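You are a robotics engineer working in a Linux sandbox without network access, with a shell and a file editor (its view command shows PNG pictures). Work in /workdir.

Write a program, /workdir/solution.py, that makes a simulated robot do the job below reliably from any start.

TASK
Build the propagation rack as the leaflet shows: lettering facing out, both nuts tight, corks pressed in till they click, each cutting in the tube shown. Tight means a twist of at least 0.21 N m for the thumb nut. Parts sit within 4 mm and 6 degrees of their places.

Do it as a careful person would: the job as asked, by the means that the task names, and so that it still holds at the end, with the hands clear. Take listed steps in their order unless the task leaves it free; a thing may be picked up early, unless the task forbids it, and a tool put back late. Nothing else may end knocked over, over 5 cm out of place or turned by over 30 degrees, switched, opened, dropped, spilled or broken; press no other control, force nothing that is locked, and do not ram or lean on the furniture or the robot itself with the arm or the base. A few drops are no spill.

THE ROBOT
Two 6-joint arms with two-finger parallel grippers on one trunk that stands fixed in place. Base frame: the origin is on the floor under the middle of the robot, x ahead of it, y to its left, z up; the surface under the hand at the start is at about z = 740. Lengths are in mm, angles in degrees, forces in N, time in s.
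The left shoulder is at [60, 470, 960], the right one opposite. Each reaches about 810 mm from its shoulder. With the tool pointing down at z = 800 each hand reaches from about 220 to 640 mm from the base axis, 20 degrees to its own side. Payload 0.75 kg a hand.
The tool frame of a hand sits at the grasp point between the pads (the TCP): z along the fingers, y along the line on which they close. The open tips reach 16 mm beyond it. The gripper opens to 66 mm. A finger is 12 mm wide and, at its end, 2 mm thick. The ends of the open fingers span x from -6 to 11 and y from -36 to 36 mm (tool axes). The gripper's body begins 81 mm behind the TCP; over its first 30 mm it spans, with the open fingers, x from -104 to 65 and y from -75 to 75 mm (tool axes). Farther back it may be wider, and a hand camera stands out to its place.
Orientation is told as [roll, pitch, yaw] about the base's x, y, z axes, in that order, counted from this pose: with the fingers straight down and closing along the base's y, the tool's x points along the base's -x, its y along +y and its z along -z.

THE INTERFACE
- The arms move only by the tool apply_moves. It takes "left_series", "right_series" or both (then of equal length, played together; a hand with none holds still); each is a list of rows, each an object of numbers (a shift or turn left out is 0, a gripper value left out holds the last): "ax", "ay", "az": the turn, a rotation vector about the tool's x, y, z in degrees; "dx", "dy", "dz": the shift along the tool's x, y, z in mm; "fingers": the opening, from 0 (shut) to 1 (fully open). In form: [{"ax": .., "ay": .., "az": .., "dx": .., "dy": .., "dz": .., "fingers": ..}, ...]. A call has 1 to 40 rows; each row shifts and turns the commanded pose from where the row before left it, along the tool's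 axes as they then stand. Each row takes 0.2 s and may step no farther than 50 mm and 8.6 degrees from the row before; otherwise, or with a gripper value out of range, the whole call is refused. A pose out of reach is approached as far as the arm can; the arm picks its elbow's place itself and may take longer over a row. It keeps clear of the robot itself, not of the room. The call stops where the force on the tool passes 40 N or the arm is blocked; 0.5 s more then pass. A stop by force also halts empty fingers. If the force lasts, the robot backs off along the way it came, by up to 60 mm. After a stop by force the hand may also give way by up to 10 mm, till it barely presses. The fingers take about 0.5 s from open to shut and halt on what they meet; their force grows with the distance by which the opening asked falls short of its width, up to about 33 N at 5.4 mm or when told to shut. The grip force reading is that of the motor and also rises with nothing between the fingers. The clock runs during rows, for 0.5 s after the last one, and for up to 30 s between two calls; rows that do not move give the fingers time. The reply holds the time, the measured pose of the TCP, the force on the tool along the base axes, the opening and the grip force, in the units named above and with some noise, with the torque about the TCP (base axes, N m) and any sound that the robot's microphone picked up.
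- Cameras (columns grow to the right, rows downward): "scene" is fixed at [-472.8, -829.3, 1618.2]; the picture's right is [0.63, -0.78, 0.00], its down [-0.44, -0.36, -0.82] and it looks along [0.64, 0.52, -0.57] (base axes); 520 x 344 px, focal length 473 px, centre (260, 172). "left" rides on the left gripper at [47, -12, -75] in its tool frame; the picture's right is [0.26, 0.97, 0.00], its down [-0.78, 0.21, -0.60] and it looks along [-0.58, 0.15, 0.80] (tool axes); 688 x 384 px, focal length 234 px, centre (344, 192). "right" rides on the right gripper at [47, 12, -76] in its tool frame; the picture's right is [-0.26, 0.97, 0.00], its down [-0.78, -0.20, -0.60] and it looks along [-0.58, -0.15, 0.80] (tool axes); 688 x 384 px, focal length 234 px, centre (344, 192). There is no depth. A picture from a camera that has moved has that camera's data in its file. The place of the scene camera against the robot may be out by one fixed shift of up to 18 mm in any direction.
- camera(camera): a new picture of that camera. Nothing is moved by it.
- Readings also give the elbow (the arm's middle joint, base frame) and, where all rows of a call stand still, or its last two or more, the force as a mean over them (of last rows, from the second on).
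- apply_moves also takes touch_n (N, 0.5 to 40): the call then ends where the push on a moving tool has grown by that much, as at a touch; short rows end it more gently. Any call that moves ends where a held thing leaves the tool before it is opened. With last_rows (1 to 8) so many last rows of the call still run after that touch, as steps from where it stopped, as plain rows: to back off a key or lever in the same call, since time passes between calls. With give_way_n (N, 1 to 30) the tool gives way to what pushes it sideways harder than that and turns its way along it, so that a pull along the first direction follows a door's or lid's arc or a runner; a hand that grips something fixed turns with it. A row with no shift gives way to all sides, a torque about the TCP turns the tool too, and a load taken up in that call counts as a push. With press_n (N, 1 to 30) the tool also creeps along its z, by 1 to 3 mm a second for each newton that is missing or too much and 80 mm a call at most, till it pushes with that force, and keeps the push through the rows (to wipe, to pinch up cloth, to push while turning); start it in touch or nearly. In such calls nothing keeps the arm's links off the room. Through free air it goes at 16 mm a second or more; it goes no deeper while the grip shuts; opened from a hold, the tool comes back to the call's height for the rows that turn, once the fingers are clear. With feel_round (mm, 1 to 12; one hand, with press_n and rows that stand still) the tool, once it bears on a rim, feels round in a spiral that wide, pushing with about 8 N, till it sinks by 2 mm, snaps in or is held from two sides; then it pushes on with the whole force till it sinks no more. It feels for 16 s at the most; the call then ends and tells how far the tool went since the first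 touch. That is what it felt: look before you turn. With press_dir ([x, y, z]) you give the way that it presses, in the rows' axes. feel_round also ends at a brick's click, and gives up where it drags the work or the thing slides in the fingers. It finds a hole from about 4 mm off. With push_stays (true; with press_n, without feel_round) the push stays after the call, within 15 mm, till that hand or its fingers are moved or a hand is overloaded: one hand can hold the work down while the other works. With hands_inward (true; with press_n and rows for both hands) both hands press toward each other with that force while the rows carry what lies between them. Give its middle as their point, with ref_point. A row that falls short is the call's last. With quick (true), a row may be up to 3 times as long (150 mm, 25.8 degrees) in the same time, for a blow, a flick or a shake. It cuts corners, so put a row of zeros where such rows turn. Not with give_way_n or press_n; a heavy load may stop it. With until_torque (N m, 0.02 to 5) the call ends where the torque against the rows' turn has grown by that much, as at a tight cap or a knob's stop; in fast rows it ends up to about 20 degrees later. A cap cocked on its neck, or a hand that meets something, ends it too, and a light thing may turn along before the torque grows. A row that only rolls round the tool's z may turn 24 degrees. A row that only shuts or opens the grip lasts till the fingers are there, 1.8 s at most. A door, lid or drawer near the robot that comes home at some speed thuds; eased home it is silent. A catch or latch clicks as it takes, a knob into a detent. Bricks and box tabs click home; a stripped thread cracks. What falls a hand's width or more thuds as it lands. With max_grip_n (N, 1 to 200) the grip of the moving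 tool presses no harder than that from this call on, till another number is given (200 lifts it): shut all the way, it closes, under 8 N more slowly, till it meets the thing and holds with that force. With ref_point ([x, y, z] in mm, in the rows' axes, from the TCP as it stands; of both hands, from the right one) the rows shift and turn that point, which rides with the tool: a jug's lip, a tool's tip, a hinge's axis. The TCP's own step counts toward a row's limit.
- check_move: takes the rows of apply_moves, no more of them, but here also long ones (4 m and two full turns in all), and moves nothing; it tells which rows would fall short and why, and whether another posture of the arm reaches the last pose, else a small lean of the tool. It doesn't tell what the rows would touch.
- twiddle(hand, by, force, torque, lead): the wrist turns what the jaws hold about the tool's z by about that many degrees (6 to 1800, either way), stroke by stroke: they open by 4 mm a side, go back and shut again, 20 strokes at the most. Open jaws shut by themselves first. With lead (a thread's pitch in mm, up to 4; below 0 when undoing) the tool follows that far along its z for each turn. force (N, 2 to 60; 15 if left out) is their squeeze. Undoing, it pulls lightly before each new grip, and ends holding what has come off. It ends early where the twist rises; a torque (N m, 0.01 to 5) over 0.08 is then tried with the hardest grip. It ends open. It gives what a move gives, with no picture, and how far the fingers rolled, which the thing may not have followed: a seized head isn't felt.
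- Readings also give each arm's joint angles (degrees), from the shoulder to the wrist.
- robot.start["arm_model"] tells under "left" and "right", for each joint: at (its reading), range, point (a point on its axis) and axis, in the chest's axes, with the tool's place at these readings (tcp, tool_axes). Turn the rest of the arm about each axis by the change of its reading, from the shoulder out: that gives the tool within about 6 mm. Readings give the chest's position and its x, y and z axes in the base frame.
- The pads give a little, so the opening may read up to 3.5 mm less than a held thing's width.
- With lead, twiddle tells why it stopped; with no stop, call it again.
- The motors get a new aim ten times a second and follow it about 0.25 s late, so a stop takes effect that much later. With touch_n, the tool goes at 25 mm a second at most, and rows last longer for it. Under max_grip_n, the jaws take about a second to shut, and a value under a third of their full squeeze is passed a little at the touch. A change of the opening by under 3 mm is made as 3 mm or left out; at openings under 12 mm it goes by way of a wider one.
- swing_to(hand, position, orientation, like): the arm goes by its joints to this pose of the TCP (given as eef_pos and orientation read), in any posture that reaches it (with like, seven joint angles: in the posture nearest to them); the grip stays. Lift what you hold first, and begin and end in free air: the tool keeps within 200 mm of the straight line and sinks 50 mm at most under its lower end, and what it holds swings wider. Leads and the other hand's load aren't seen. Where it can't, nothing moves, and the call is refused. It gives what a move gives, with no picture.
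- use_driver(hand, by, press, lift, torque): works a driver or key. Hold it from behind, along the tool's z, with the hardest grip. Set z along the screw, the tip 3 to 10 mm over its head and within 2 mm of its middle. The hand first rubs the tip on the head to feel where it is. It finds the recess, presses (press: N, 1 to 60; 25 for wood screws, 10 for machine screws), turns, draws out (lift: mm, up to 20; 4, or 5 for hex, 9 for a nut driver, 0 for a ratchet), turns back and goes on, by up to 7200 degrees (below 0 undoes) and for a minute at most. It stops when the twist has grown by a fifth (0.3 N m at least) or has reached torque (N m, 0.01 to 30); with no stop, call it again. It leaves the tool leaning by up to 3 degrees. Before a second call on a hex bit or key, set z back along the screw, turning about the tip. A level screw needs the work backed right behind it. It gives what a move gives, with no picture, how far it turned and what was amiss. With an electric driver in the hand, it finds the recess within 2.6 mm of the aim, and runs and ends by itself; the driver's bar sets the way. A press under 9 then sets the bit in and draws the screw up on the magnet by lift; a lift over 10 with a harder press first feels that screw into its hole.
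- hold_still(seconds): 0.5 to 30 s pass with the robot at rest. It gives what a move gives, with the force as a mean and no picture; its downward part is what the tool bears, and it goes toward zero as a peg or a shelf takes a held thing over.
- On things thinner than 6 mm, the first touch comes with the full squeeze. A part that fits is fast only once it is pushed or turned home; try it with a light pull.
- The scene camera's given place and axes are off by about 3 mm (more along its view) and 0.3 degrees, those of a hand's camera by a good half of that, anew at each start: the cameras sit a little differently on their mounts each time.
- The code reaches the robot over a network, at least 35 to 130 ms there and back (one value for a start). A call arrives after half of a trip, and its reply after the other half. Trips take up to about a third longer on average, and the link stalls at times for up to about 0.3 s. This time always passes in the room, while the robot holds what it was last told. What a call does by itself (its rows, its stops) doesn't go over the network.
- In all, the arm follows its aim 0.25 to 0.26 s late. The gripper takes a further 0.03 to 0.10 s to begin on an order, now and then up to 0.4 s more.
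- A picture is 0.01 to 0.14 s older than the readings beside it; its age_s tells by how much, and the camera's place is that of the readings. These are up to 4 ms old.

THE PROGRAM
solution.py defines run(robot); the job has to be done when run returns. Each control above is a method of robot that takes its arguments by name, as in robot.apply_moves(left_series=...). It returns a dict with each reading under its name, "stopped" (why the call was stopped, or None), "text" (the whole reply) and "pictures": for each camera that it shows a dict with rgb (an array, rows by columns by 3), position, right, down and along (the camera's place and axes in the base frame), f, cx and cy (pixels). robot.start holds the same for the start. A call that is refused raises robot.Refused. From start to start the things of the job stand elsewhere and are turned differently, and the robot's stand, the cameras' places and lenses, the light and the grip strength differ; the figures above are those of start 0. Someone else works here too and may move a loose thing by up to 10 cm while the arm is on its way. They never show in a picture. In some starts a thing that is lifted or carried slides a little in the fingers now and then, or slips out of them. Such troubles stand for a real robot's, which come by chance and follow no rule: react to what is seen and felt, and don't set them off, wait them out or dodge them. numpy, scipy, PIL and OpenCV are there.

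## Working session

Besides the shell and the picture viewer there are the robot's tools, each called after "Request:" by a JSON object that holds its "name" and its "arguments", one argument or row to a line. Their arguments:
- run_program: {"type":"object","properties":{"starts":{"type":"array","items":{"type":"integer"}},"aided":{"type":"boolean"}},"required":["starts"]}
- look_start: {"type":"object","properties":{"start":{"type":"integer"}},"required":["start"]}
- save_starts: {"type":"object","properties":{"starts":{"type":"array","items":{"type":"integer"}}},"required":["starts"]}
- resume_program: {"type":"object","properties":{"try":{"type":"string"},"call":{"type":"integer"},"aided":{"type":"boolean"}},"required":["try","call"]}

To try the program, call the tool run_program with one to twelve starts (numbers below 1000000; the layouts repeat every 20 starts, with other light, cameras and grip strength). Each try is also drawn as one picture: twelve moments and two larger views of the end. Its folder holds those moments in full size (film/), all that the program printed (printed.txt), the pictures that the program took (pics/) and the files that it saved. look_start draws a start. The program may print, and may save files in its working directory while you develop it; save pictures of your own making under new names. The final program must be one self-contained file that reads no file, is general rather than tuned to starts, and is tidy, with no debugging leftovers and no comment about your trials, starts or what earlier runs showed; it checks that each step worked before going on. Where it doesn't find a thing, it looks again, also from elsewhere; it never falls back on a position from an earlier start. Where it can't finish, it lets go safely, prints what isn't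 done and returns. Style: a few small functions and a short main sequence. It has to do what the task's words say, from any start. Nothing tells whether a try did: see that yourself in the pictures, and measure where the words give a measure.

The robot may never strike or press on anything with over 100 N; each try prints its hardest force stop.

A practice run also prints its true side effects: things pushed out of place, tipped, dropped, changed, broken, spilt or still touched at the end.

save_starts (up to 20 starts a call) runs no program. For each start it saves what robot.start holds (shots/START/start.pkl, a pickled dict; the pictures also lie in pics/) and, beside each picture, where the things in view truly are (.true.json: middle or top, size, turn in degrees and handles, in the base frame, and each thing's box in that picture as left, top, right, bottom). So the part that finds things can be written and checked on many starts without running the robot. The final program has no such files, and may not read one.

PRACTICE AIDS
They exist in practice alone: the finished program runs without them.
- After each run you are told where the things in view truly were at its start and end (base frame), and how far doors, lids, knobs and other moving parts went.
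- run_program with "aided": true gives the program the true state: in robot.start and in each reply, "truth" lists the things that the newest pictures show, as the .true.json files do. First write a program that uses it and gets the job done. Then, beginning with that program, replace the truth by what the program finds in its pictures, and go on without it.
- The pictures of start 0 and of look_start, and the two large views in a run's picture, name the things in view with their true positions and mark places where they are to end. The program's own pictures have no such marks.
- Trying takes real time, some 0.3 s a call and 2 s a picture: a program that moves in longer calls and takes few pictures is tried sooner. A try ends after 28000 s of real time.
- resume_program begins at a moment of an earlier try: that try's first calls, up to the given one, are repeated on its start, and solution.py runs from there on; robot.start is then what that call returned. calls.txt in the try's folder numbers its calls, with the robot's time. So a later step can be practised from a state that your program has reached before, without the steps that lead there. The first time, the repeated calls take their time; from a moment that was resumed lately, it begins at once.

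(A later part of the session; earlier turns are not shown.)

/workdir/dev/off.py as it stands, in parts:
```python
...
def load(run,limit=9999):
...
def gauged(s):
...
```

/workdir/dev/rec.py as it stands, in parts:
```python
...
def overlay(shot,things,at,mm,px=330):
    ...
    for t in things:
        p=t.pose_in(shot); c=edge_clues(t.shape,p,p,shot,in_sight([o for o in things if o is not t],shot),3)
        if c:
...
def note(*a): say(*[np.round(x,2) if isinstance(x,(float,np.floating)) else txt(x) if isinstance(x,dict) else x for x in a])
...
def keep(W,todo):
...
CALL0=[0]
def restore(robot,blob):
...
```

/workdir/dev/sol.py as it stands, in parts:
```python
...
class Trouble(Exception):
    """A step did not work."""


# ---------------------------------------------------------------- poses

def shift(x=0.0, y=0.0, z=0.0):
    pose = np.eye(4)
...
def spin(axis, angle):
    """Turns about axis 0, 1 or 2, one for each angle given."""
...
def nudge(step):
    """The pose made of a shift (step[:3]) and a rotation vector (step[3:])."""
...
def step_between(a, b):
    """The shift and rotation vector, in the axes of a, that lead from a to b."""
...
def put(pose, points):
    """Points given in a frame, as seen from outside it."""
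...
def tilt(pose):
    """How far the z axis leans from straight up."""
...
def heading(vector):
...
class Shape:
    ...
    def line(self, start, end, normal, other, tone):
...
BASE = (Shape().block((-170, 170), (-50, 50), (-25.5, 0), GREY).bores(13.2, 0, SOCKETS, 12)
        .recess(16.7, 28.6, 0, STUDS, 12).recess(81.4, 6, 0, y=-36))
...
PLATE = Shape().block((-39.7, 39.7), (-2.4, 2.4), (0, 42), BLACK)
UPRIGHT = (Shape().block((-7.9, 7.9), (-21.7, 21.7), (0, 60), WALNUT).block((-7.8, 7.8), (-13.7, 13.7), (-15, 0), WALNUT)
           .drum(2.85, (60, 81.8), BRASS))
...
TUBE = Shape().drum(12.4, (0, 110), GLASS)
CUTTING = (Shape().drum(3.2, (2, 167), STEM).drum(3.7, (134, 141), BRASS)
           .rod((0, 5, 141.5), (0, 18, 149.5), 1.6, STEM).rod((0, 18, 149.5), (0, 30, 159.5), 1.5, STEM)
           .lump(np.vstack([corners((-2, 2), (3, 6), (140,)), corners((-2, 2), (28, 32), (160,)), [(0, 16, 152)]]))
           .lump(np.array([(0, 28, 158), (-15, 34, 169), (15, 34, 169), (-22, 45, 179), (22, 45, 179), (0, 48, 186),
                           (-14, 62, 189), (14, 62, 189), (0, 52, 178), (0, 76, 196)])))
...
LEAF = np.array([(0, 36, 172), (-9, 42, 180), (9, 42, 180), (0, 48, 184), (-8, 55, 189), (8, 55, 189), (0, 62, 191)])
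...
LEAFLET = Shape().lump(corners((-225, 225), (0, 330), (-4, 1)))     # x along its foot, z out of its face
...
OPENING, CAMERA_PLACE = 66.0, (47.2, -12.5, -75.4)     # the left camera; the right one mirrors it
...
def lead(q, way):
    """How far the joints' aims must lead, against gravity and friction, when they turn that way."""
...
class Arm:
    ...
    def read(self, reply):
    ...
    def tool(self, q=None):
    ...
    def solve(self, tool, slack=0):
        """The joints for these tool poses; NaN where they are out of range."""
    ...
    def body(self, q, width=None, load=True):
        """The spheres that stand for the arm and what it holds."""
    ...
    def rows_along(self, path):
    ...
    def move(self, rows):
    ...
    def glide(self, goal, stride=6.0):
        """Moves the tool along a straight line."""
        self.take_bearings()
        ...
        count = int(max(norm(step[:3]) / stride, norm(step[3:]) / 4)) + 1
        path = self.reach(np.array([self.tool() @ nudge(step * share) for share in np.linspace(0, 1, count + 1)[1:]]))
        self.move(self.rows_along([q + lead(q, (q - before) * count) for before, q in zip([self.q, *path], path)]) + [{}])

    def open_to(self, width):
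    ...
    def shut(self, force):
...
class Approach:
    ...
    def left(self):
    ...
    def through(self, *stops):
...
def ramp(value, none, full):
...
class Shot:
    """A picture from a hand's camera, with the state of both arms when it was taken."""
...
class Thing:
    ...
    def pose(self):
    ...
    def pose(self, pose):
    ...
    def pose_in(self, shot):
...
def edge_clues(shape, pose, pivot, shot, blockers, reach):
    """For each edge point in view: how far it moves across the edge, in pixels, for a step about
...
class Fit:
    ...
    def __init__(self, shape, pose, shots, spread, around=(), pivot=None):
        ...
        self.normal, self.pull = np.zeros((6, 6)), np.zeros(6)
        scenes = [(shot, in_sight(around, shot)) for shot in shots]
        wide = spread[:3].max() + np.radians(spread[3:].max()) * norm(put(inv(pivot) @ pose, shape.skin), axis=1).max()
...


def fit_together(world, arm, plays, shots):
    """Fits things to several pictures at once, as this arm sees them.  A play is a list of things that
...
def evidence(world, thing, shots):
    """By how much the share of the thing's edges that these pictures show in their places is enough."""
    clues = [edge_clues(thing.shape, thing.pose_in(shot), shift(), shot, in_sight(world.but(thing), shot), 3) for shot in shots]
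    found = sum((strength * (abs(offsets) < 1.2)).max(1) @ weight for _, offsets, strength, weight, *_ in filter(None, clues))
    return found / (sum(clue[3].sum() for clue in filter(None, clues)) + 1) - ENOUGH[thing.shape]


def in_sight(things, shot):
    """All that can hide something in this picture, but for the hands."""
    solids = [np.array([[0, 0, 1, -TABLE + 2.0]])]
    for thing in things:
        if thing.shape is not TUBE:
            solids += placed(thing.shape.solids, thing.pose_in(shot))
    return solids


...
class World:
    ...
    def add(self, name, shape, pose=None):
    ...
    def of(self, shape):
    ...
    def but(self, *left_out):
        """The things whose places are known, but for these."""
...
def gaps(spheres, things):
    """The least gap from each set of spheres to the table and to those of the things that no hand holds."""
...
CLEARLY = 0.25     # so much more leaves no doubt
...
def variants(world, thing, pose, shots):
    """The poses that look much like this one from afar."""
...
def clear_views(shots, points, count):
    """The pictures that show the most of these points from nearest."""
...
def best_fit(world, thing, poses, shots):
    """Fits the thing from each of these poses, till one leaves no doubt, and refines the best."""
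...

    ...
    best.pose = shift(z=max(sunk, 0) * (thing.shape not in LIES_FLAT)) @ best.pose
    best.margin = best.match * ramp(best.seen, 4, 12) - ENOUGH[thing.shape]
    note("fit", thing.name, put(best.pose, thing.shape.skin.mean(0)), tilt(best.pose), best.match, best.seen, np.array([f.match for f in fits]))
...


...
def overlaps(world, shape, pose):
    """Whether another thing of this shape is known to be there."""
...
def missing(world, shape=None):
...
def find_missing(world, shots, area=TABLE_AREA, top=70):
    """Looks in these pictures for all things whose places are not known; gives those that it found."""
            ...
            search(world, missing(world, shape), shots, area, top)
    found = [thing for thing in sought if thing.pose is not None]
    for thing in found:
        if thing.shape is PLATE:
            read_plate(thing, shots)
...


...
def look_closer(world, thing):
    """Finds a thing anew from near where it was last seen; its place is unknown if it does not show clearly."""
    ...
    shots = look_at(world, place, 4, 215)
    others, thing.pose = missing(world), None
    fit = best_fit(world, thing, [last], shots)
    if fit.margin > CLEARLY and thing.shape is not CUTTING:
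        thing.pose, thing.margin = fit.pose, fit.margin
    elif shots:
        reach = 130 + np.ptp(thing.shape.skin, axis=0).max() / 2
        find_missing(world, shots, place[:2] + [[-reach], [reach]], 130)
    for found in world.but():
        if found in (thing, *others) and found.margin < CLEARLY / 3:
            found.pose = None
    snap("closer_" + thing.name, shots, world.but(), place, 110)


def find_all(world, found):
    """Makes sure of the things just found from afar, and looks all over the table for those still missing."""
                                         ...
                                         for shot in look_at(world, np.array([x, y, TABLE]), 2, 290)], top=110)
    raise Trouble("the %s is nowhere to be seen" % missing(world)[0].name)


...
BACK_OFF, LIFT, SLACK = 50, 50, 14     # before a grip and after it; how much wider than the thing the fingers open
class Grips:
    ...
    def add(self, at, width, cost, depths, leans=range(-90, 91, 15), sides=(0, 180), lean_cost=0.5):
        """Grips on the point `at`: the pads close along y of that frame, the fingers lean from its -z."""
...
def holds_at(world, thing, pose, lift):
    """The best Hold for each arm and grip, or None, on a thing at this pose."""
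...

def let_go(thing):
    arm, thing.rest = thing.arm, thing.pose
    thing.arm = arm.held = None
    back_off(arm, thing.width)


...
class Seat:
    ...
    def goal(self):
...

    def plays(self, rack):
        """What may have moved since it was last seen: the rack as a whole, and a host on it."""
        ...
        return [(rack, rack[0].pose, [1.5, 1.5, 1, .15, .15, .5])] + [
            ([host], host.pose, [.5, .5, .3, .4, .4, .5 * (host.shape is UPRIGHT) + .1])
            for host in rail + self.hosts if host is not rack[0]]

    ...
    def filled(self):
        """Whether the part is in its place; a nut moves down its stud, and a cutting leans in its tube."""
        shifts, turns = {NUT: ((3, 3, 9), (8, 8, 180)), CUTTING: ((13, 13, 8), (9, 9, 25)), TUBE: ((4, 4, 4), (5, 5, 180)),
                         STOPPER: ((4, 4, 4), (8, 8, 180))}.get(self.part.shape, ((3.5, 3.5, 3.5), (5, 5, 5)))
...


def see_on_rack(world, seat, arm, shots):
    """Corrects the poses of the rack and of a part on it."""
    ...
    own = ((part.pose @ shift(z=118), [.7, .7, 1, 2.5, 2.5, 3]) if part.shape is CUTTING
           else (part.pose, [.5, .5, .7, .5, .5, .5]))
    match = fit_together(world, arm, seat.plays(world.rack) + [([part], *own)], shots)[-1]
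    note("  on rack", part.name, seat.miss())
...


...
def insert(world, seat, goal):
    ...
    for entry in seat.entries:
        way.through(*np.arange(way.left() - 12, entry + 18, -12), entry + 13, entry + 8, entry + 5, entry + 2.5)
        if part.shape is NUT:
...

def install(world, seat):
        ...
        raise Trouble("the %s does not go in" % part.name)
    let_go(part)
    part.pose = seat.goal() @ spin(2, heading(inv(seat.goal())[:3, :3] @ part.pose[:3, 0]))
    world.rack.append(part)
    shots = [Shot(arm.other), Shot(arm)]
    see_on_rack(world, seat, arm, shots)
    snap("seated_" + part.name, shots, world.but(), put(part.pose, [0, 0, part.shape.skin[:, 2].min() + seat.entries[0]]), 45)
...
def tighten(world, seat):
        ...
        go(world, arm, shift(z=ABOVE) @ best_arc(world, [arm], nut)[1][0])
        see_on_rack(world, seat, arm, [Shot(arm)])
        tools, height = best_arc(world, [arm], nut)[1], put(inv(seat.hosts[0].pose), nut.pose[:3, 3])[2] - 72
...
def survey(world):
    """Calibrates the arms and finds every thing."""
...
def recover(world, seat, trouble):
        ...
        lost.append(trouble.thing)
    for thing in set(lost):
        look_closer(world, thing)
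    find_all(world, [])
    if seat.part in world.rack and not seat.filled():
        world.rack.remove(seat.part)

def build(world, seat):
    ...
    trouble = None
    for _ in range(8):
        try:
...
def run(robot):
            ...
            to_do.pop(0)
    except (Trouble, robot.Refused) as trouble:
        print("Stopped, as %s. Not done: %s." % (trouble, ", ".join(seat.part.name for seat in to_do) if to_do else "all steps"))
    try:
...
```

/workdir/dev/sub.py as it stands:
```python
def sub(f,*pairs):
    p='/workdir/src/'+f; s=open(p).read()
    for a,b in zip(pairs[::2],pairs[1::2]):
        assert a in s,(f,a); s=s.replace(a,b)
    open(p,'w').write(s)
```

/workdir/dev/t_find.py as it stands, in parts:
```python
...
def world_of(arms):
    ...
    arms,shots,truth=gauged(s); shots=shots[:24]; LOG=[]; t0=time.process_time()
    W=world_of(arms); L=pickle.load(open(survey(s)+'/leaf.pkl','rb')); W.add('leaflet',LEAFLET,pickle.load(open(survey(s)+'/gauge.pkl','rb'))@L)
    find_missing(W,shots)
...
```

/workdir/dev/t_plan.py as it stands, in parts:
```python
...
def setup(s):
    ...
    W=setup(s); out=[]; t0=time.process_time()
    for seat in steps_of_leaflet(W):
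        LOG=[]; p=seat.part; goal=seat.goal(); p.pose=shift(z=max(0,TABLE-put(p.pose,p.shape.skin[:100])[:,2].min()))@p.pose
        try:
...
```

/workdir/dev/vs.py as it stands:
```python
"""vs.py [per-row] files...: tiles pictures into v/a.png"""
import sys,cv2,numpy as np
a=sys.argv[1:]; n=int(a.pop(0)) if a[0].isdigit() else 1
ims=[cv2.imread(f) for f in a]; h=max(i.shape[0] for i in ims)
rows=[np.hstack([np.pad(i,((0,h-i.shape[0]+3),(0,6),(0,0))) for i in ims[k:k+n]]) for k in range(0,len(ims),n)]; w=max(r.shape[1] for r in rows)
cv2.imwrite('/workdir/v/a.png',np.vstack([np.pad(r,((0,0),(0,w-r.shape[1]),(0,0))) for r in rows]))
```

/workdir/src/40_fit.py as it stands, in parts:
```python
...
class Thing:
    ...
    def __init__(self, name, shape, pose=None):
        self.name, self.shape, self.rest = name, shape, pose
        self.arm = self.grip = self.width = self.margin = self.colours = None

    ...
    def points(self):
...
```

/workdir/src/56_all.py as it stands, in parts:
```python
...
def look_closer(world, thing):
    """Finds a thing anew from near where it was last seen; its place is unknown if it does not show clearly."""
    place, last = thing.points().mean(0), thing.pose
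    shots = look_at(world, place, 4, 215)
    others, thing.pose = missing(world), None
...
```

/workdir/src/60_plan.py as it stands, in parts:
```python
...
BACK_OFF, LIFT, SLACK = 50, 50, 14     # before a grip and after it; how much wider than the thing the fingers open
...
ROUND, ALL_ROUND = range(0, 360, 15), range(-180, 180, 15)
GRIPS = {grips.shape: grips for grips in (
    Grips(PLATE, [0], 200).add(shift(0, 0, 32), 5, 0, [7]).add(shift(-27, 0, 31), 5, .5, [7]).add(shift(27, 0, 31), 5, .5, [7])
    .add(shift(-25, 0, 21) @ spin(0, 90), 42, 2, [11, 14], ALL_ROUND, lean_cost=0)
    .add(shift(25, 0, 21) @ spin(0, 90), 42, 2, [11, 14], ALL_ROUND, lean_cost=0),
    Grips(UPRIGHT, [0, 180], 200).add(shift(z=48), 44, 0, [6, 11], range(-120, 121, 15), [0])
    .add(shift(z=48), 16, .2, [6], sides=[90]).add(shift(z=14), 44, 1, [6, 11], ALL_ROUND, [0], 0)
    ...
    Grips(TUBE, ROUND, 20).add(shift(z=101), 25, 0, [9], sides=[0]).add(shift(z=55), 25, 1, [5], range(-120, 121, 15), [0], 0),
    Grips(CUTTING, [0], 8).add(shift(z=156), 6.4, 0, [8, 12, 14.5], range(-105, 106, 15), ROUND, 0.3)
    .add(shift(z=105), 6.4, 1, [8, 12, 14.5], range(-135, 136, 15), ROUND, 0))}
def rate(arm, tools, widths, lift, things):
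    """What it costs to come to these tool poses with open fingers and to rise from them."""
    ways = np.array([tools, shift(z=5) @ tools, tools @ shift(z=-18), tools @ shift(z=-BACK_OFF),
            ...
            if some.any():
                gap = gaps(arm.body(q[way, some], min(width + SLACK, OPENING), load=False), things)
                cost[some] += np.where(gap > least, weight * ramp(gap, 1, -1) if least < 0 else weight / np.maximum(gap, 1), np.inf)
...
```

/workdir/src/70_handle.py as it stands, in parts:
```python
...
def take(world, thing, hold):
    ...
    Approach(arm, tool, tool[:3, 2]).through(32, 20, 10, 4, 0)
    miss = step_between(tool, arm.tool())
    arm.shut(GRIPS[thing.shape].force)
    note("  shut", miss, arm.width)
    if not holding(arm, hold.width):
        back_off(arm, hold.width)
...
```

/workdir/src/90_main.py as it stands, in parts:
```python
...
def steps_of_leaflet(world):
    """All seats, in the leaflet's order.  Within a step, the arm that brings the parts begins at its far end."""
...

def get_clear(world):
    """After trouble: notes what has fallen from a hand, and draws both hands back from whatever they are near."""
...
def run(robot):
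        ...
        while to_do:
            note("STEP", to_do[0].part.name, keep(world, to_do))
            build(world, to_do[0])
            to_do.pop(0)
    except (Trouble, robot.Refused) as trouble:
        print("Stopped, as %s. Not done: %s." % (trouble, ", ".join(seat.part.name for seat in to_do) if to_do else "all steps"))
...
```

```bash
cd /workdir/dev; cat > /tmp/e1.py <<'E'
from sub import sub
sub('00_head.py','''    """A step did not work."""
''','''    """A step did not work."""


class Hopeless(Exception):
    """There is no use in trying again."""
''')
sub('40_fit.py','in_sight(around, shot)','in_sight(around, shot, shape)',
'''    clues = [edge_clues(thing.shape, thing.pose_in(shot), shift(), shot, in_sight(world.but(thing), shot), 3) for shot in shots]
''','''    clues = [edge_clues(thing.shape, thing.pose_in(shot), shift(), shot, in_sight(world.but(thing), shot, thing.shape), 3)
             for shot in shots]
''',
'''def in_sight(things, shot):
    """All that can hide something in this picture, but for the hands."""''','''def in_sight(things, shot, sought):
    """All that can hide this shape in this picture, but for the hands.  A stem does not show through a tube."""''',
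'if thing.shape is not TUBE:\n            solids','if thing.shape is not TUBE or sought is CUTTING:\n            solids')
sub('50_find.py','ramp(best.seen, 4, 12)','ramp(best.seen, 10, 60)')
sub('20_arm.py','''        """Moves the tool along a straight line."""''','''        """Moves the tool along a straight line, as far as the arm can follow it."""''',
'''        path = self.reach(np.array([self.tool() @ nudge(step * share) for share in np.linspace(0, 1, count + 1)[1:]]))
        self.move(self.rows_along([q + lead(q, (q - before) * count) for before, q in zip([self.q, *path], path)]) + [{}])
''','''        path = self.solve(np.array([self.tool() @ nudge(step * share) for share in np.linspace(0, 1, count + 1)[1:]]), 7)
        path = path[np.logical_and.accumulate(np.isfinite(path[:, 0]))]
        if len(path):
            self.move(self.rows_along([q + lead(q, (q - before) * count) for before, q in zip([self.q, *path], path)]) + [{}])
''')
sub('56_all.py','''    found = [thing for thing in sought if thing.pose is not None]
    for thing in found:
        if thing.shape is PLATE:''','''    return identify(world, [thing for thing in sought if thing.pose is not None], shots)


def identify(world, found, shots):
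    """Reads the lettering and the leaves' colours of the things just found."""
    for thing in found:
        if thing.shape is PLATE:''',
'''    fit = best_fit(world, thing, [last], shots)
    if fit.margin > CLEARLY and thing.shape is not CUTTING:
        thing.pose, thing.margin = fit.pose, fit.margin
    elif shots:
        reach = 130 + np.ptp(thing.shape.skin, axis=0).max() / 2
        find_missing(world, shots, place[:2] + [[-reach], [reach]], 130)
    for found in world.but():
        if found in (thing, *others) and found.margin < CLEARLY / 3:
            found.pose = None
''','''    fit = best_fit(world, thing, variants(world, thing, last, shots) if thing.shape is CUTTING else [last], shots)
    if fit.margin < CLEARLY * 0.8 and shots:
        reach = 130 + np.ptp(thing.shape.skin, axis=0).max() / 2
        for found in find_missing(world, shots, place[:2] + [[-reach], [reach]], 130):
            if found.margin < CLEARLY / 3:
                found.pose = None
    if thing.pose is None and fit.margin > CLEARLY / 3 and not overlaps(world, thing.shape, fit.pose):
        thing.pose, thing.margin = fit.pose, fit.margin
        identify(world, [thing], shots)
''',
'    others, thing.pose = missing(world), None\n','    thing.pose = None\n',
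'''raise Trouble("the %s is nowhere''','''raise Hopeless("the %s is nowhere''')
sub('70_handle.py','''def let_go(thing):
    arm, thing.rest = thing.arm, thing.pose
    thing.arm = arm.held = None
''','''def let_go(thing, rest=None):
    arm, thing.rest = thing.arm, thing.pose if rest is None else rest
    thing.arm = arm.held = None
''')
sub('80_build.py','''    def plays(self, rack):''','''    def plays(self, rack, loose=1.0):''',
'''([host], host.pose, [.5, .5, .3, .4, .4, .5 * (host.shape is UPRIGHT) + .1])''','''([host], host.pose, loose * np.array([.5, .5, .3, .4, .4, .5 * (host.shape is UPRIGHT) + .1]))''',
'NUT: ((3, 3, 9), (8, 8, 180))','NUT: ((6, 6, 10), (10, 10, 180))',
'''def see_on_rack(world, seat, arm, shots):''','''def see_on_rack(world, seat, arm, shots, loose=1.0):''',
'''           else (part.pose, [.5, .5, .7, .5, .5, .5]))
    match = fit_together(world, arm, seat.plays(world.rack) +''','''           else (part.pose, [.5 * loose, .5 * loose, .7, .5 * loose, .5 * loose, .5]))
    match = fit_together(world, arm, seat.plays(world.rack, loose) +''',
'''        way.through(*np.arange(way.left() - 12, entry + 18, -12), entry + 13,''','''        way.through(*np.arange(way.left() - 12, entry + 26, -12), entry + 19, entry + 13,''',
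'''    let_go(part)
    part.pose = seat.goal() @ spin(2, heading(inv(seat.goal())[:3, :3] @ part.pose[:3, 0]))
    world.rack.append(part)
''','''    world.rack.append(part)
    let_go(part, seat.goal() @ spin(2, heading(inv(seat.goal())[:3, :3] @ part.pose[:3, 0])))
''')
sub('85_nuts.py','see_on_rack(world, seat, arm, [Shot(arm)])','see_on_rack(world, seat, arm, [Shot(arm)], 0.3)')
sub('90_main.py','''    for thing in set(lost):
        look_closer(world, thing)
    find_all(world, [])
''','''    for thing in set(lost):
        if thing.pose is not None:
            look_closer(world, thing)
    find_all(world, [])
''',
'for _ in range(8):','for _ in range(12):',
'''    except (Trouble, robot.Refused) as trouble:
        print("Stopped''','''    except (Trouble, Hopeless, robot.Refused) as trouble:
        print("Stopped''')
E
python3 /tmp/e1.py; sed -i 's/in_sight(\[o for o in things if o is not t\],shot)/in_sight([o for o in things if o is not t],shot,t.shape)/' rec.py off.py; grep -n "in_sight" *.py | grep -v sol.py | head; cat build.py
```

```text
off.py:61:        p=t.pose_in(shot); c=edge_clues(t.shape,p,p,shot,in_sight([o for o in things if o is not t and hide],shot),3)
rec.py:35:        p=t.pose_in(shot); c=edge_clues(t.shape,p,p,shot,in_sight([o for o in things if o is not t],shot,t.shape),3)
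t_col.py:24:            W=put(t.pose,P); u=h.pixels(W); ok=h.inside(u)&~hidden(h.blockers+in_sight([o for o in things if o is not t],h),h.eye,W,2)
t_dims.py:25:            c=edge_clues(t.shape,t.pose,t.pose,h,in_sight(oth,h),4)
t_dims.py:39:            h=max(shots,key=lambda h:(lambda c:c[3].sum() if c else 0)(edge_clues(t.shape,t.pose,t.pose,h,in_sight([],h),3)))
"""build.py [dev-script...|-]: joins src/*.py into solution.py. With arguments: recorder + scripts appended. Without: note()/snap() lines stripped."""
import glob,sys,os,re
os.chdir('/workdir')
text=''.join(open(f).read().rstrip()+'\n\n\n' for f in sorted(glob.glob('src/*.py'))).rstrip()+'\n'
open('dev/sol.py','w').write(text+'\ndef note(*a): pass\ndef snap(*a): pass\n')
if len(sys.argv)>1:
    text+='\n\n'+open('dev/rec.py').read()
    for f in sys.argv[1:]:
        if f!='-': text+='\n'+open(f).read()
    text+='\nrun=recorded(run)\n'
else:
    text=re.sub(r'(?m)^\s*(note|snap)\(.*\n','',text)
open('solution.py','w').write(text)
print(text.count('\n'),'lines')Traceback (most recent call last):
  File "/tmp/e1.py", line 1, in <module>
    from sub import sub
ModuleNotFoundError: No module named 'sub'
```

```bash
cd /workdir/dev; export OMP_NUM_THREADS=1 OPENBLAS_NUM_THREADS=1; cat >> /tmp/e1.py <<'E'
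sub('40_fit.py','self.arm = self.grip = self.width = self.margin = self.colours = None','self.arm = self.grip = self.width = self.margin = self.colours = self.last = None')
sub('56_all.py','''    """Reads the lettering and the leaves' colours of the things just found."""
    for thing in found:
''','''    """Reads the lettering and the leaves' colours of the things just found; the base takes the rack along."""
    for thing in found:
        if thing.shape is BASE:
            for part in world.rack[1:]:
                part.pose = thing.pose @ inv(thing.last) @ part.pose
            thing.last = thing.pose
''',
'''    place, last = thing.points().mean(0), thing.pose
''','''    place, thing.last = thing.points().mean(0), thing.pose
''','variants(world, thing, last, shots) if thing.shape is CUTTING else [last]','variants(world, thing, thing.last, shots) if thing.shape is CUTTING else [thing.last]')
E
PYTHONPATH=. python3 /tmp/e1.py; sed -i 's/if o is not t and hide\],shot)/if o is not t and hide],shot,t.shape)/' off.py; cd ..; python3 dev/build.py -; cd dev; (python3 t_find.py 0 1 2 3 4 5 6 7 8 9 > /tmp/f1.txt 2>&1 & python3 t_find.py 10 11 12 13 14 15 16 17 18 19 > /tmp/f2.txt 2>&1; wait); cat /tmp/f1.txt /tmp/f2.txt | cut -c1-150
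```

```text
2028 lines
START 0 cpu 12 missing []
START 1 cpu 19 missing []
   false nut [ 794. -122.  804.] tilt 74 mg 0.02 seen 127 [0.35 0.32 0.28]
   weak  cork [342. 170. 759.] tilt 0 mg 0.13 seen 298 [0.52 0.51 0.3 ]
START 2 cpu 10 missing []
START 3 cpu 10 missing []
START 4 cpu 14 missing []
   OFF tube [ 402. -224.  807.] d 4.5 tilt 2 0
   OFF tube [ 395. -279.  805.] d 3.1 tilt 1 0
   OFF tube [ 379. -389.  807.] d 3.0 tilt 1 0
   OFF cork [369. 231. 754.] d 215.6 tilt 58 0
   leaves [0.85 0.37 0.96 0.77] [0.04 0.01 0.1  0.66]
START 5 cpu 13 missing []
   OFF cork [364. 127. 755.] d 211.0 tilt 90 0
START 6 cpu 11 missing []
START 7 cpu 9 missing []
START 8 cpu 12 missing []
   OFF tube [ 304. -495.  804.] d 3.6 tilt 2 0
START 9 cpu 13 missing []
START 10 cpu 9 missing []
START 11 cpu 11 missing []
   OFF cork [440. 135. 754.] d 147.1 tilt 64 0
START 12 cpu 11 missing []
   OFF white cutting [ 432. -493.  773.] d 49.4 tilt 89 90
   weak  purple cutting [ 424. -513.  747.] tilt 89 mg 0.15 seen 107 [0.52]
START 13 cpu 17 missing []
START 14 cpu 11 missing []
   OFF nut [487. 309. 757.] d 1.2 tilt 10 0
START 15 cpu 12 missing []
START 16 cpu 9 missing []
START 17 cpu 14 missing []
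   OFF upright [637. 466. 748.] d 7.0 tilt 90 90
   OFF cork [442. 437. 760.] d 7.0 tilt 0 0
   OFF cork [441. 382. 760.] d 5.6 tilt 0 0
START 18 cpu 12 missing []
START 19 cpu 17 missing []
   OFF cork [264.  83. 751.] d 195.6 tilt 180 0
```

```bash
cd /workdir/dev; export OMP_NUM_THREADS=1 OPENBLAS_NUM_THREADS=1; cat > t_14.py <<'E'
from t_plan import *
for s in (1,2,4,6,8,9,11,12,13,14,17):
    W=setup(s)
    for t in W.of(CUTTING):
        if tilt(t.pose)>20:
            H=holds_at(W,t,t.pose,LIFT); n=[sum(bool(h) and h.arm is a for h in H) for a in W.arms]
            print(s,t.name,'foot',put(t.pose,[0,0,2]).round(),'top',put(t.pose,[0,0,167]).round(),'leaf',put(t.pose,LEAF[-1]).round(),n,round(min([h.cost for h in H if h]+[99]),1))
E
python3 t_14.py; ls ../runs/009_start14 | head; python3 vs.py 1 ../runs/009_start14/pics/000_scene.png
```

```text
1 green cutting foot [ 304. -372.  764.] top [ 363. -219.  744.] leaf [ 394. -198.  799.] [0, 0] 99
2 purple cutting foot [ 317. -377.  743.] top [ 285. -220.  779.] leaf [ 230. -199.  749.] [2, 244] 0.8
4 pink cutting foot [ 532. -163.  747.] top [ 590. -316.  767.] leaf [ 544. -361.  753.] [0, 16] 1.8
4 purple cutting foot [ 530. -237.  755.] top [ 606. -382.  740.] leaf [ 666. -381.  770.] [0, 0] 99
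6 white cutting foot [ 414. -572.  743.] top [ 558. -492.  744.] leaf [ 552. -432.  771.] [0, 8] 2.5
8 pink cutting foot [ 526. -250.  743.] top [ 366. -235.  779.] leaf [ 330. -282.  749.] [0, 148] 1.6
8 white cutting foot [ 455. -643.  743.] top [ 519. -492.  746.] leaf [ 478. -448.  774.] [0, 13] 2.0
8 purple cutting foot [ 561. -329.  743.] top [ 415. -406.  756.] leaf [ 423. -470.  770.] [0, 23] 1.9
9 green cutting foot [ 218. -349.  743.] top [ 315. -216.  743.] leaf [ 375. -229.  769.] [0, 2] 3.7
11 green cutting foot [ 403. -274.  755.] top [ 290. -394.  743.] leaf [ 311. -450.  772.] [0, 14] 2.4
12 white cutting foot [ 333. -491.  743.] top [ 492. -532.  746.] leaf [ 524. -501.  795.] [0, 8] 2.1
13 white cutting foot [ 366. -623.  743.] top [ 509. -542.  743.] leaf [ 503. -481.  770.] [0, 2] 3.0
14 green cutting foot [ 753. -477.  743.] top [ 724. -315.  746.] leaf [ 667. -301.  778.] [0, 0] 99
17 green cutting foot [ 411. -141.  743.] top [ 318. -274.  777.] leaf [ 343. -328.  748.] [0, 136] 1.4
cal.pkl
calls.txt
film
film.png
found.pkl
gauge.pkl
leaf.pkl
out.txt
pics
printed.txt
```

View /workdir/v/a.png

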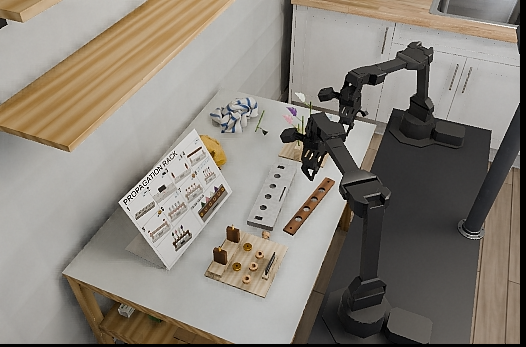

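```bash
cd /workdir/dev; export OMP_NUM_THREADS=1 OPENBLAS_NUM_THREADS=1; cat > /tmp/e2.py <<'E'
from sub import sub
sub('60_plan.py','''    """What it costs to come to these tool poses with open fingers and to rise from them."""''','''    """What it costs to come to these tool poses with open fingers, to shut them and to rise again."""''',
'''arm.body(q[way, some], min(width + SLACK, OPENING), load=False)''','''arm.body(q[way, some], min(width + SLACK * (way > 0), OPENING), load=False)''',
'[8, 12, 14.5], range(-105, 106, 15), ROUND, 0.3)','[8, 12, 14.5], range(-105, 106, 15), range(0, 360, 10), 0.3)')
sub('70_handle.py','''    miss = step_between(tool, arm.tool())
    arm.shut(GRIPS[thing.shape].force)
''','''    arm.shut(GRIPS[thing.shape].force)
    miss = step_between(tool, arm.tool())
''')
E
PYTHONPATH=. python3 /tmp/e2.py; cd ..; python3 dev/build.py -; cd dev; time python3 t_14.py;  (python3 t_plan.py 0 1 2 3 4 5 6 7 8 9 > /tmp/f1.txt 2>&1 & python3 t_plan.py 10 11 12 13 14 15 16 17 18 19 > /tmp/f2.txt 2>&1; wait); cat /tmp/f1.txt /tmp/f2.txt | cut -c1-200
```

```text
2028 lines
1 green cutting foot [ 304. -372.  764.] top [ 363. -219.  744.] leaf [ 394. -198.  799.] [0, 2] 5.2
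2 purple cutting foot [ 317. -377.  743.] top [ 285. -220.  779.] leaf [ 230. -199.  749.] [2, 306] 0.8
4 pink cutting foot [ 532. -163.  747.] top [ 590. -316.  767.] leaf [ 544. -361.  753.] [0, 16] 1.8
4 purple cutting foot [ 530. -237.  755.] top [ 606. -382.  740.] leaf [ 666. -381.  770.] [0, 0] 99
6 white cutting foot [ 414. -572.  743.] top [ 558. -492.  744.] leaf [ 552. -432.  771.] [0, 23] 2.3
8 pink cutting foot [ 526. -250.  743.] top [ 366. -235.  779.] leaf [ 330. -282.  749.] [0, 249] 1.6
8 white cutting foot [ 455. -643.  743.] top [ 519. -492.  746.] leaf [ 478. -448.  774.] [0, 36] 2.0
8 purple cutting foot [ 561. -329.  743.] top [ 415. -406.  756.] leaf [ 423. -470.  770.] [0, 33] 1.9
9 green cutting foot [ 218. -349.  743.] top [ 315. -216.  743.] leaf [ 375. -229.  769.] [0, 5] 3.4
11 green cutting foot [ 403. -274.  755.] top [ 290. -394.  743.] leaf [ 311. -450.  772.] [0, 32] 2.4
12 white cutting foot [ 333. -491.  743.] top [ 492. -532.  746.] leaf [ 524. -501.  795.] [0, 25] 2.1
13 white cutting foot [ 366. -623.  743.] top [ 509. -542.  743.] leaf [ 503. -481.  770.] [0, 9] 2.7
14 green cutting foot [ 753. -477.  743.] top [ 724. -315.  746.] leaf [ 667. -301.  778.] [0, 0] 99
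17 green cutting foot [ 411. -141.  743.] top [ 318. -274.  777.] leaf [ 343. -328.  748.] [0, 176] 1.3
0 12 arc:r120/12
1 13 arc:r112/0 green:r^l6
2 9 arc:l108/12 green:r7
3 13 uprig:l_l8 arc:r116/12
4 14 uprig:l_l7 pink :r^l6 purpl:r^l6
5 14 arc:r156/12 cork:r7
6 13 arc:r108/12 white:r^l6
7 13
8 15 pink :r^l6 white:r^l6 purpl:r^l6
9 13 uprig2:l^r4 arc:r124/0 green:r^l6
10 12
11 11 plate:l^r6 arc:l164/12 green2:r^l5
12 12 white:r^l6
13 14 uprig:l^r6 arc:r116/12 white:r^l7
14 13 cork:l6 GREEN CUTTING!
15 12 uprig2:l^r5 arc:l124/0 arc:r188/0
16 13 arc:l104/28
17 14 uprig:l_l6 green:r^l5
18 12
19 16 uprig:l^r6 arc:r116/0 cork:l^r6
real	0m10.884s
user	0m10.098s
sys	0m0.772s
```

```bash
cd /workdir/dev; export OMP_NUM_THREADS=1 OPENBLAS_NUM_THREADS=1; cat > t_14b.py <<'E'
from t_plan import *
W=setup(14); t=[t for t in W.of(CUTTING) if tilt(t.pose)>20][0]; G=GRIPS[CUTTING]; arm=W.arms[1]
print(len(G.poses), put(t.pose,[[0,0,156],[0,0,105],[0,30,159]]), t.pose)
tools=t.pose@G.poses; q=arm.solve(tools); ok=np.isfinite(q[:,0]); print(ok.sum())
lean=tilt(tools@spin(0,180))
for i in np.flatnonzero(ok)[np.argsort(lean[ok])][:24]:
    T=tools[i]; ways=np.array([T,shift(z=5)@T,T@shift(z=-18),T@shift(z=-50),shift(z=25)@T,shift(z=50)@T]); Q=arm.solve(ways)
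    print(round(lean[i]),G.poses[i][:3,3].round(1),'roll',round(np.degrees(np.arcsin(T[2,1]))),q[i].round(),np.isfinite(Q[:,0])*1,np.array([gaps(arm.body(Q[k],6.4+14*(k>0),load=False),W.but(t)) for k in range(4)]))
E
python3 t_14b.py
```

```text
2006 [[ 725.7  -325.5   745.57]
 [ 734.82 -375.68  744.76]
 [ 700.   -327.38  761.22]] [[  -0.51   -0.84   -0.18  753.59]
 [  -0.08   -0.16    0.98 -478.97]
 [  -0.85    0.52    0.02  743.08]
 [   0.      0.      0.      1.  ]]
47
29 [ -7.3  12.6 107. ] roll -29 [  7.  65.  45.   3.  42. -94.] [1 1 1 1 1 1] [-26.72 -30.59 -25.56 -17.86]
29 [ -6.   10.4 107. ] roll -29 [  7.  65.  44.   3.  42. -94.] [1 1 1 1 1 1] [-24.28 -28.16 -24.04 -15.49]
29 [ -7.2  12.6 103. ] roll 29 [ 7. 65. 45.  4. 42. 85.] [1 1 1 1 1 1] [-25.5  -29.37 -24.32 -16.61]
29 [ -6.   10.4 103. ] roll 29 [ 7. 65. 44.  4. 42. 85.] [1 1 1 1 1 1] [-23.07 -26.94 -23.77 -14.24]
44 [ -3.8  14.  103. ] roll 44 [ 7. 58. 66. 14. 13. 74.] [1 1 1 0 1 1] [-26.28 -30.19 -34.08    nan]
44 [ -2.1   7.7 103. ] roll 44 [ 7. 59. 64. 13. 13. 75.] [1 1 1 0 1 1] [-24.43 -24.68 -36.95    nan]
44 [ -3.1  11.6 103. ] roll 44 [ 7. 59. 65. 14. 13. 75.] [1 1 1 0 1 1] [-24.91 -27.87 -36.44    nan]
44 [ -2.1   7.7 107. ] roll -44 [   7.   59.   64.   12.   13. -103.] [1 1 1 0 1 1] [-24.8  -25.31 -38.36    nan]
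44 [ -3.1  11.6 107. ] roll -44 [   7.   59.   65.   13.   13. -104.] [1 1 1 0 1 1] [-26.54 -29.12 -37.02    nan]
44 [ -3.8  14.  107. ] roll -44 [   7.   58.   66.   13.   12. -104.] [1 1 1 0 1 1] [-27.59 -31.5  -34.66    nan]
45 [ -2.1   8.  105.1] roll 44 [ 13.  61.  62. -50.  21. 140.] [1 1 1 1 1 1] [-18.99 -16.2  -27.16 -26.83]
45 [ -3.8  14.  106.8] roll 44 [ 13.  59.  64. -51.  21. 142.] [1 1 1 1 1 1] [-17.61 -21.61 -31.96 -20.85]
45 [ -3.1  11.7 106.2] roll 44 [ 13.  60.  63. -51.  21. 141.] [1 1 1 1 1 1] [-15.53 -19.53 -30.48 -23.15]
46 [ -1.9   7.  101. ] roll 44 [ 1. 63. 59. 54. 27. 33.] [1 1 1 1 1 1] [-23.6  -19.34  -5.77  -9.45]
46 [-3.5 13.  99.3] roll 44 [ 1. 61. 61. 55. 27. 32.] [1 1 1 1 1 1] [-17.12 -12.88  -9.97 -11.24]
46 [ -2.9  10.7 100. ] roll 44 [ 1. 62. 60. 55. 27. 32.] [1 1 1 1 1 1] [-19.61 -15.36  -8.19  -9.52]
46 [ -3.1  11.7 103.8] roll -44 [   2.   61.   61.   55.   27. -148.] [1 1 1 1 1 1] [-18.98 -14.73 -10.83 -12.17]
46 [ -2.1   8.  104.9] roll -44 [   2.   62.   60.   54.   27. -147.] [1 1 1 1 1 1] [-22.96 -18.71  -7.97  -9.41]
46 [ -3.8  14.  103.2] roll -44 [   1.   61.   62.   55.   27. -148.] [1 1 1 1 1 1] [-16.5  -12.25 -12.61 -13.89]
51 [ -3.   11.2 114. ] roll -44 [ 18.  66.  54. -63.  40. -26.] [1 1 1 1 1 1] [-31.41 -27.86 -26.1  -30.22]
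51 [ -1.3   7.1 152. ] roll 49 [ 7. 61. 66. 74. 19. 15.] [1 1 1 1 1 1] [-26.96 -23.38 -22.72 -22.85]
59 [  0.   14.5 107. ] roll -59 [  7.  58.  77. 167.  14. 102.] [1 1 0 0 1 0] [-22.73 -22.55    nan    nan]
59 [  0.   8. 107.] roll -59 [  7.  59.  75. 166.  13. 103.] [1 1 1 0 1 0] [-22.17 -22.31 -23.      nan]
59 [  0.  12. 107.] roll -59 [  7.  59.  76. 166.  14. 102.] [1 1 1 0 1 0] [-22.53 -22.66 -22.51    nan]
```

```bash
cd /workdir/dev; export OMP_NUM_THREADS=1 OPENBLAS_NUM_THREADS=1; cat >> t_14b.py <<'E'
i=np.flatnonzero(ok)[np.argsort(lean[ok])][0]
for i in np.flatnonzero(ok)[np.argsort(lean[ok])][[0,2,13]]:
  B=arm.body(q[i],6.4,load=False)
  for o in W.but(t):
    g=gaps(B[:,None],[o]); 
    if g.min()<min(5,gaps(B[:,None],[]).min()): print(i,o.name,g.min(),B[g.argmin()],o.points().mean(0))
  print('table',gaps(B[:,None],[]).min())
for o in W.of(CUTTING): print(o.name,o.pose[:3,3],put(o.pose,LEAF[-1]))
E
python3 t_14b.py | tail -16; grep -a -i "cloth\|towel" ../runs/009_start14/*.txt | head -3; python3 - <<'E'
import json,glob
for f in glob.glob('/workdir/shots/14/**/*scene*.true.json',recursive=True)+glob.glob('/workdir/shots/14/*true.json'):
    for t in json.load(open(f)) if isinstance(json.load(open(f)),list) else json.load(open(f)).get('things',[]): print(t.get('name'),t.get('centre'),t.get('size'))
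    break
E
```

```text
46 [ -3.8  14.  103.2] roll -44 [   1.   61.   62.   55.   27. -148.] [1 1 1 1 1 1] [-16.5  -12.25 -12.61 -13.89]
51 [ -3.   11.2 114. ] roll -44 [ 18.  66.  54. -63.  40. -26.] [1 1 1 1 1 1] [-31.41 -27.86 -26.1  -30.22]
51 [ -1.3   7.1 152. ] roll 49 [ 7. 61. 66. 74. 19. 15.] [1 1 1 1 1 1] [-26.96 -23.38 -22.72 -22.85]
59 [  0.   14.5 107. ] roll -59 [  7.  58.  77. 167.  14. 102.] [1 1 0 0 1 0] [-22.73 -22.55    nan    nan]
59 [  0.   8. 107.] roll -59 [  7.  59.  75. 166.  13. 103.] [1 1 1 0 1 0] [-22.17 -22.31 -23.      nan]
59 [  0.  12. 107.] roll -59 [  7.  59.  76. 166.  14. 102.] [1 1 1 0 1 0] [-22.53 -22.66 -22.51    nan]
1871 white cutting -26.72013540332196 [ 605.92 -398.7   942.87   38.  ] [ 503.15 -395.81  842.72]
table 0.30742462508817425
1359 white cutting -25.50460225539649 [ 606.6  -402.45  942.77   38.  ] [ 503.15 -395.81  842.72]
table 0.3074246250879469
1312 white cutting -23.5985977459179 [ 547.87 -458.87  926.19   37.2 ] [ 503.15 -395.81  842.72]
table -5.562644757599287
green cutting [ 753.59 -478.97  743.08] [ 667.43 -301.05  778.37]
pink cutting [ 489.11 -228.87  747.79] [ 562.85 -226.71  934.56]
white cutting [ 493.95 -396.51  747.27] [ 567.22 -394.08  934.22]
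purple cutting [ 490.32 -284.76  748.51] [ 563.87 -280.86  935.33]
rack base [502.0, 33.0, 753.0] [340.0, 100.0, 27.0]
rack rail [353.0, 22.0, 746.0] [330.0, 44.0, 12.0]
name plate [385.0, 355.0, 770.0] [80.0, 5.0, 42.0]
rack upright [545.0, 405.0, 798.0] [16.0, 44.0, 97.0]
rack upright [545.0, 305.0, 798.0] [16.0, 44.0, 97.0]
rooting tube [411.0, -231.0, 804.0] [25.0, 24.0, 110.0]
green cutting [704.0, -386.0, 759.0] [43.0, 78.0, 196.0]
pink cutting [531.0, -228.0, 845.0] [43.0, 78.0, 196.0]
white cutting [535.0, -396.0, 845.0] [43.0, 78.0, 196.0]
rooting tube [416.0, -399.0, 804.0] [25.0, 24.0, 110.0]
purple cutting [532.0, -284.0, 845.0] [43.0, 78.0, 196.0]
thumb nut [488.0, 400.0, 757.0] [30.0, 30.0, 16.0]
thumb nut [488.0, 310.0, 757.0] [30.0, 30.0, 16.0]
bored cork [435.0, 436.0, 760.0] [30.0, 29.0, 22.0]
bored cork [435.0, 382.0, 760.0] [30.0, 29.0, 22.0]
bored cork [435.0, 328.0, 760.0] [30.0, 29.0, 22.0]
```

```bash
cd /workdir/dev; export OMP_NUM_THREADS=1 OPENBLAS_NUM_THREADS=1; cat > /tmp/e3.py <<'E'
from sub import sub
sub('90_main.py','''def get_clear(world):''','''def next_seat(world, to_do):
    """Within a step the order is free: a part that is hard to get at waits till the others have made room."""
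    step, costs = [seat for seat in to_do if seat.part.shape is to_do[0].part.shape], []
    for seat in step:
        costs.append(min([hold.cost for hold in holds_at(world, seat.part, seat.part.pose, LIFT) if hold], default=np.inf))
        if costs[-1] < 4:
            break
    return step[np.argmin(costs)]


def get_clear(world):''',
'''            note("STEP", to_do[0].part.name, keep(world, to_do))
            build(world, to_do[0])
            to_do.pop(0)
''','''            seat = next_seat(world, to_do)
            note("STEP", seat.part.name, keep(world, to_do))
            build(world, seat)
            to_do.remove(seat)
''')
E
PYTHONPATH=. python3 /tmp/e3.py; cat > x_res.py <<'E'
def run(robot):
    CALL0[0]=CALL; W,todo=restore(robot,BLOB)
    for _ in range(STEPS):
        if todo:
            seat=next_seat(W,todo); note("STEP",seat.part.name,keep(W,todo)); build(W,seat); todo.remove(seat)
    clear_hands(W)
E
python3 - <<'E'
s=open('t_plan.py').read()
s=s.replace("    for seat in steps_of_leaflet(W):\n","    todo=steps_of_leaflet(W)\n    while todo:\n        seat=next_seat(W,todo); todo.index(seat) and out.append('(skip)'); todo.remove(seat)\n")
open('t_plan.py','w').write(s)
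E
cd ..; python3 dev/build.py -; cd dev; (python3 t_plan.py 1 4 5 8 9 > /tmp/f1.txt 2>&1 & python3 t_plan.py 11 12 13 14 19 > /tmp/f2.txt 2>&1; wait); cat /tmp/f1.txt /tmp/f2.txt | cut -c1-200
```

```text
2039 lines
1 18 arc:r112/0 green:r^l6
4 18 uprig:l_l7 pink :r^l5 purpl:r^l6
5 20 arc:r156/12 cork:r7
8 19 pink :r^l6 white:r^l6 purpl:r^l6
9 20 uprig2:l^r4 arc:r124/0 green:r^l7
11 17 plate:l^r6 arc:l164/12 green2:r^l5
12 18 white:r^l6
13 20 uprig:l^r6 arc:r116/12 white:r^l7
14 19 cork:l6 (skip) (skip) (skip) green:r^l8
19 22 uprig:l^r6 arc:r116/0 cork:l^r7
```

```bash
cd /workdir/runs; for d in 008_start* 009_start1[0-3] 033_*; do echo $d $(stat -c %y $d/pics/* | sort | sed -n '1p;$p' | cut -c12-19) $(stat -c %y $d/rec.pkl $d/out.txt $d/calls.txt| cut -c12-19) $(tail -1 $d/out.txt); done; tail -2 008_start0/calls.txt | cut -c1-100; stat -c "%y %n" 033_start23/state_*.pkl | cut -c12-19,36- | head -3; df -h /workdir | tail -1; du -sh /workdir/runs
```

```text
008_start0 00:00:00 00:00:00 01:11:24 01:11:24 00:00:00 cpu 0.6 calls 80
008_start1 00:00:00 00:00:00 01:11:21 01:11:21 00:00:00 cpu 0.6 calls 80
008_start2 00:00:00 00:00:00 01:11:36 01:11:36 00:00:00 cpu 0.6 calls 80
008_start3 00:00:00 00:00:00 01:11:05 01:11:05 00:00:00 cpu 0.6 calls 80
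008_start4 00:00:00 00:00:00 01:11:19 01:11:19 00:00:00 cpu 0.6 calls 80
008_start5 00:00:00 00:00:00 01:11:42 01:11:42 00:00:00 cpu 0.5 calls 80
008_start6 00:00:00 00:00:00 01:11:07 01:11:07 00:00:00 cpu 0.6 calls 80
008_start7 00:00:00 00:00:00 01:11:22 01:11:22 00:00:00 cpu 0.6 calls 80
008_start8 00:00:00 00:00:00 01:11:09 01:11:09 00:00:00 cpu 0.6 calls 80
008_start9 00:00:00 00:00:00 01:11:07 01:11:07 00:00:00 cpu 0.6 calls 80
009_start10 00:00:00 00:00:00 01:14:11 01:14:11 00:00:00 cpu 0.6 calls 80
009_start11 00:00:00 00:00:00 01:14:04 01:14:04 00:00:00 cpu 0.5 calls 80
009_start12 00:00:00 00:00:00 01:13:56 01:13:56 00:00:00 cpu 0.6 calls 80
009_start13 00:00:00 00:00:00 01:14:19 01:14:19 00:00:00 cpu 0.6 calls 80
033_start21 00:00:00 00:00:00 06:05:04 06:05:04 00:00:00 cpu 43.6 calls 471
033_start23 00:00:00 00:00:00 07:10:40 07:10:40 00:00:00 cpu 228.6 calls 2631
79 125.8 s apply_moves
80 128.1 s apply_moves
05:49:51 033_start23/state_1.pkl
06:25:52 033_start23/state_10.pkl
06:27:57 033_start23/state_11.pkl
/dev/vda        252G  3.1G   79G   4% /
1.5G	/workdir/runs
```

```bash
cd /workdir/dev; export OMP_NUM_THREADS=1 OPENBLAS_NUM_THREADS=1; free -m; for c in "t_find.py 4" "t_plan.py 9"; do python3 - <<E
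import resource,subprocess
subprocess.run("python3 $c",shell=True,stdout=subprocess.DEVNULL); print(resource.getrusage(resource.RUSAGE_CHILDREN).ru_maxrss/1000,'MB')
E
done; python3 -c "
import resource,sol; print(resource.getrusage(resource.RUSAGE_SELF).ru_maxrss/1000)"; ps aux | head -20 | cut -c1-160
```

```text
               total        used        free      shared  buff/cache   available
Mem:            3984         333        3318          13         562        3651
Swap:              0           0           0
374.208 MB
219.124 MB
95.68
USER       PID %CPU %MEM    VSZ   RSS TTY      STAT START   TIME COMMAND
root         1  0.2  0.3  66040 13796 ?        S<Ll 00:24   1:13 /process_api --firecracker-init --addr 0.0.0.0:2024 --max-ws-buffer-size 32768 --block-local-co
root         2  0.0  0.0      0     0 ?        S    00:24   0:00 [kthreadd]
root         3  0.0  0.0      0     0 ?        S    00:24   0:00 [pool_workqueue_release]
root         4  0.0  0.0      0     0 ?        I<   00:24   0:00 [kworker/R-rcu_gp]
root         5  0.0  0.0      0     0 ?        I<   00:24   0:00 [kworker/R-sync_wq]
root         6  0.0  0.0      0     0 ?        I<   00:24   0:00 [kworker/R-kvfree_rcu_reclaim]
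root         7  0.0  0.0      0     0 ?        I<   00:24   0:00 [kworker/R-slub_flushwq]
root         8  0.0  0.0      0     0 ?        I<   00:24   0:00 [kworker/R-netns]
root        10  0.0  0.0      0     0 ?        I<   00:24   0:00 [kworker/0:0H-kblockd]
root        13  0.0  0.0      0     0 ?        I<   00:24   0:00 [kworker/R-mm_percpu_wq]
root        14  0.0  0.0      0     0 ?        S    00:24   0:00 [ksoftirqd/0]
root        15  0.0  0.0      0     0 ?        I    00:24   0:02 [rcu_preempt]
root        16  0.0  0.0      0     0 ?        S    00:24   0:00 [rcu_exp_par_gp_kthread_worker/0]
root        17  0.0  0.0      0     0 ?        S    00:24   0:00 [rcu_exp_gp_kthread_worker]
root        18  0.0  0.0      0     0 ?        S    00:24   0:00 [migration/0]
root        19  0.0  0.0      0     0 ?        I<   00:24   0:00 [kworker/R-vmap_drain]
root        20  0.0  0.0      0     0 ?        I<   00:24   0:00 [kworker/R-vmap_drain_helpers]
root        21  0.0  0.0      0     0 ?        S    00:24   0:00 [cpuhp/0]
root        22  0.0  0.0      0     0 ?        S    00:24   0:00 [cpuhp/1]
```

```bash
cd /workdir/dev; export OMP_NUM_THREADS=1 OPENBLAS_NUM_THREADS=1; cat > t_f4.py <<'E'
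from t_find import *
s=4; arms,shots,truth=gauged(s); shots=shots[:24]; sol.note=lambda *a: a[1]=='upright' and print(*[np.round(x,2) if not isinstance(x,str) else x for x in a])
W=world_of(arms); L=pickle.load(open(survey(s)+'/leaf.pkl','rb')); lf=W.add('leaflet',LEAFLET,pickle.load(open(survey(s)+'/gauge.pkl','rb'))@L)
find_missing(W,shots)
print([(t['centre'],t['tilt'],t['yaw']) for t in truth if 'upright' in t['name']])
for u in W.of(UPRIGHT): print(put(inv(lf.pose),u.points().mean(0)))
u=W.of(UPRIGHT)[1]; hs=clear_views(shots,u.points(),3)+clear_views(shots,np.array([[624,415,756.]]),3)
cv2.imwrite('../v/a.png',np.vstack([np.hstack([overlay(h,[u,lf],1) for h in hs[i:i+3]]) for i in(0,3)]))
E
python3 t_f4.py
```

```text
fit upright [545.91 405.23 794.96] 1.55 0.1 446.91 [0.1]
fit upright [544.99 305.23 795.55] 0.62 0.66 436.47 [0.65]
fit upright [624.18 414.55 756.26] 78.68 0.45 433.76 [0.38 0.35 0.38 0.4  0.41 0.4  0.28 0.28 0.39 0.28 0.22 0.27]
fit upright [731.38 190.62 761.29] 94.16 0.0 0.0 [0. 0. 0. 0. 0. 0. 0. 0. 0. 0. 0. 0.]
fit upright [689.98 120.59 799.24] 95.61 0.5 326.17 [0.42 0.42 0.43 0.41 0.47 0.5  0.26 0.23 0.25 0.24 0.27 0.29]
fit upright [349.43 -88.08 760.55] 86.66 0.26 646.6 [0.22 0.2  0.26 0.19 0.21 0.2  0.22 0.2  0.26 0.22 0.2  0.21]Traceback (most recent call last):
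  File "/workdir/dev/t_f4.py", line 4, in <module>
    find_missing(W,shots)
    ~~~~~~~~~~~~^^^^^^^^^
  File "/workdir/dev/sol.py", line 1256, in find_missing
    return identify(world, [thing for thing in sought if thing.pose is not None], shots)
  File "/workdir/dev/sol.py", line 1271, in identify
    tell_leaves_apart(world)
    ~~~~~~~~~~~~~~~~~^^^^^^^
  File "/workdir/dev/sol.py", line 1223, in tell_leaves_apart
    note("leaves", np.array(suits))
    ~~~~^^^^^^^^^^^^^^^^^^^^^^^^^^^
  File "/workdir/dev/t_f4.py", line 2, in <lambda>
    s=4; arms,shots,truth=gauged(s); shots=shots[:24]; sol.note=lambda *a: a[1]=='upright' and print(*[np.round(x,2) if not isinstance(x,str) else x for x in a])
                                                                           ^^^^^^^^^^^^^^^^^^^^^^^^^^^^^^^^^^^^^^^^^^^^^^^^^^^^^^^^^^^^^^^^^^^^^^^^^^^^^^^^^^^^^^
ValueError: The truth value of an array with more than one element is ambiguous. Use a.any() or a.all()
```

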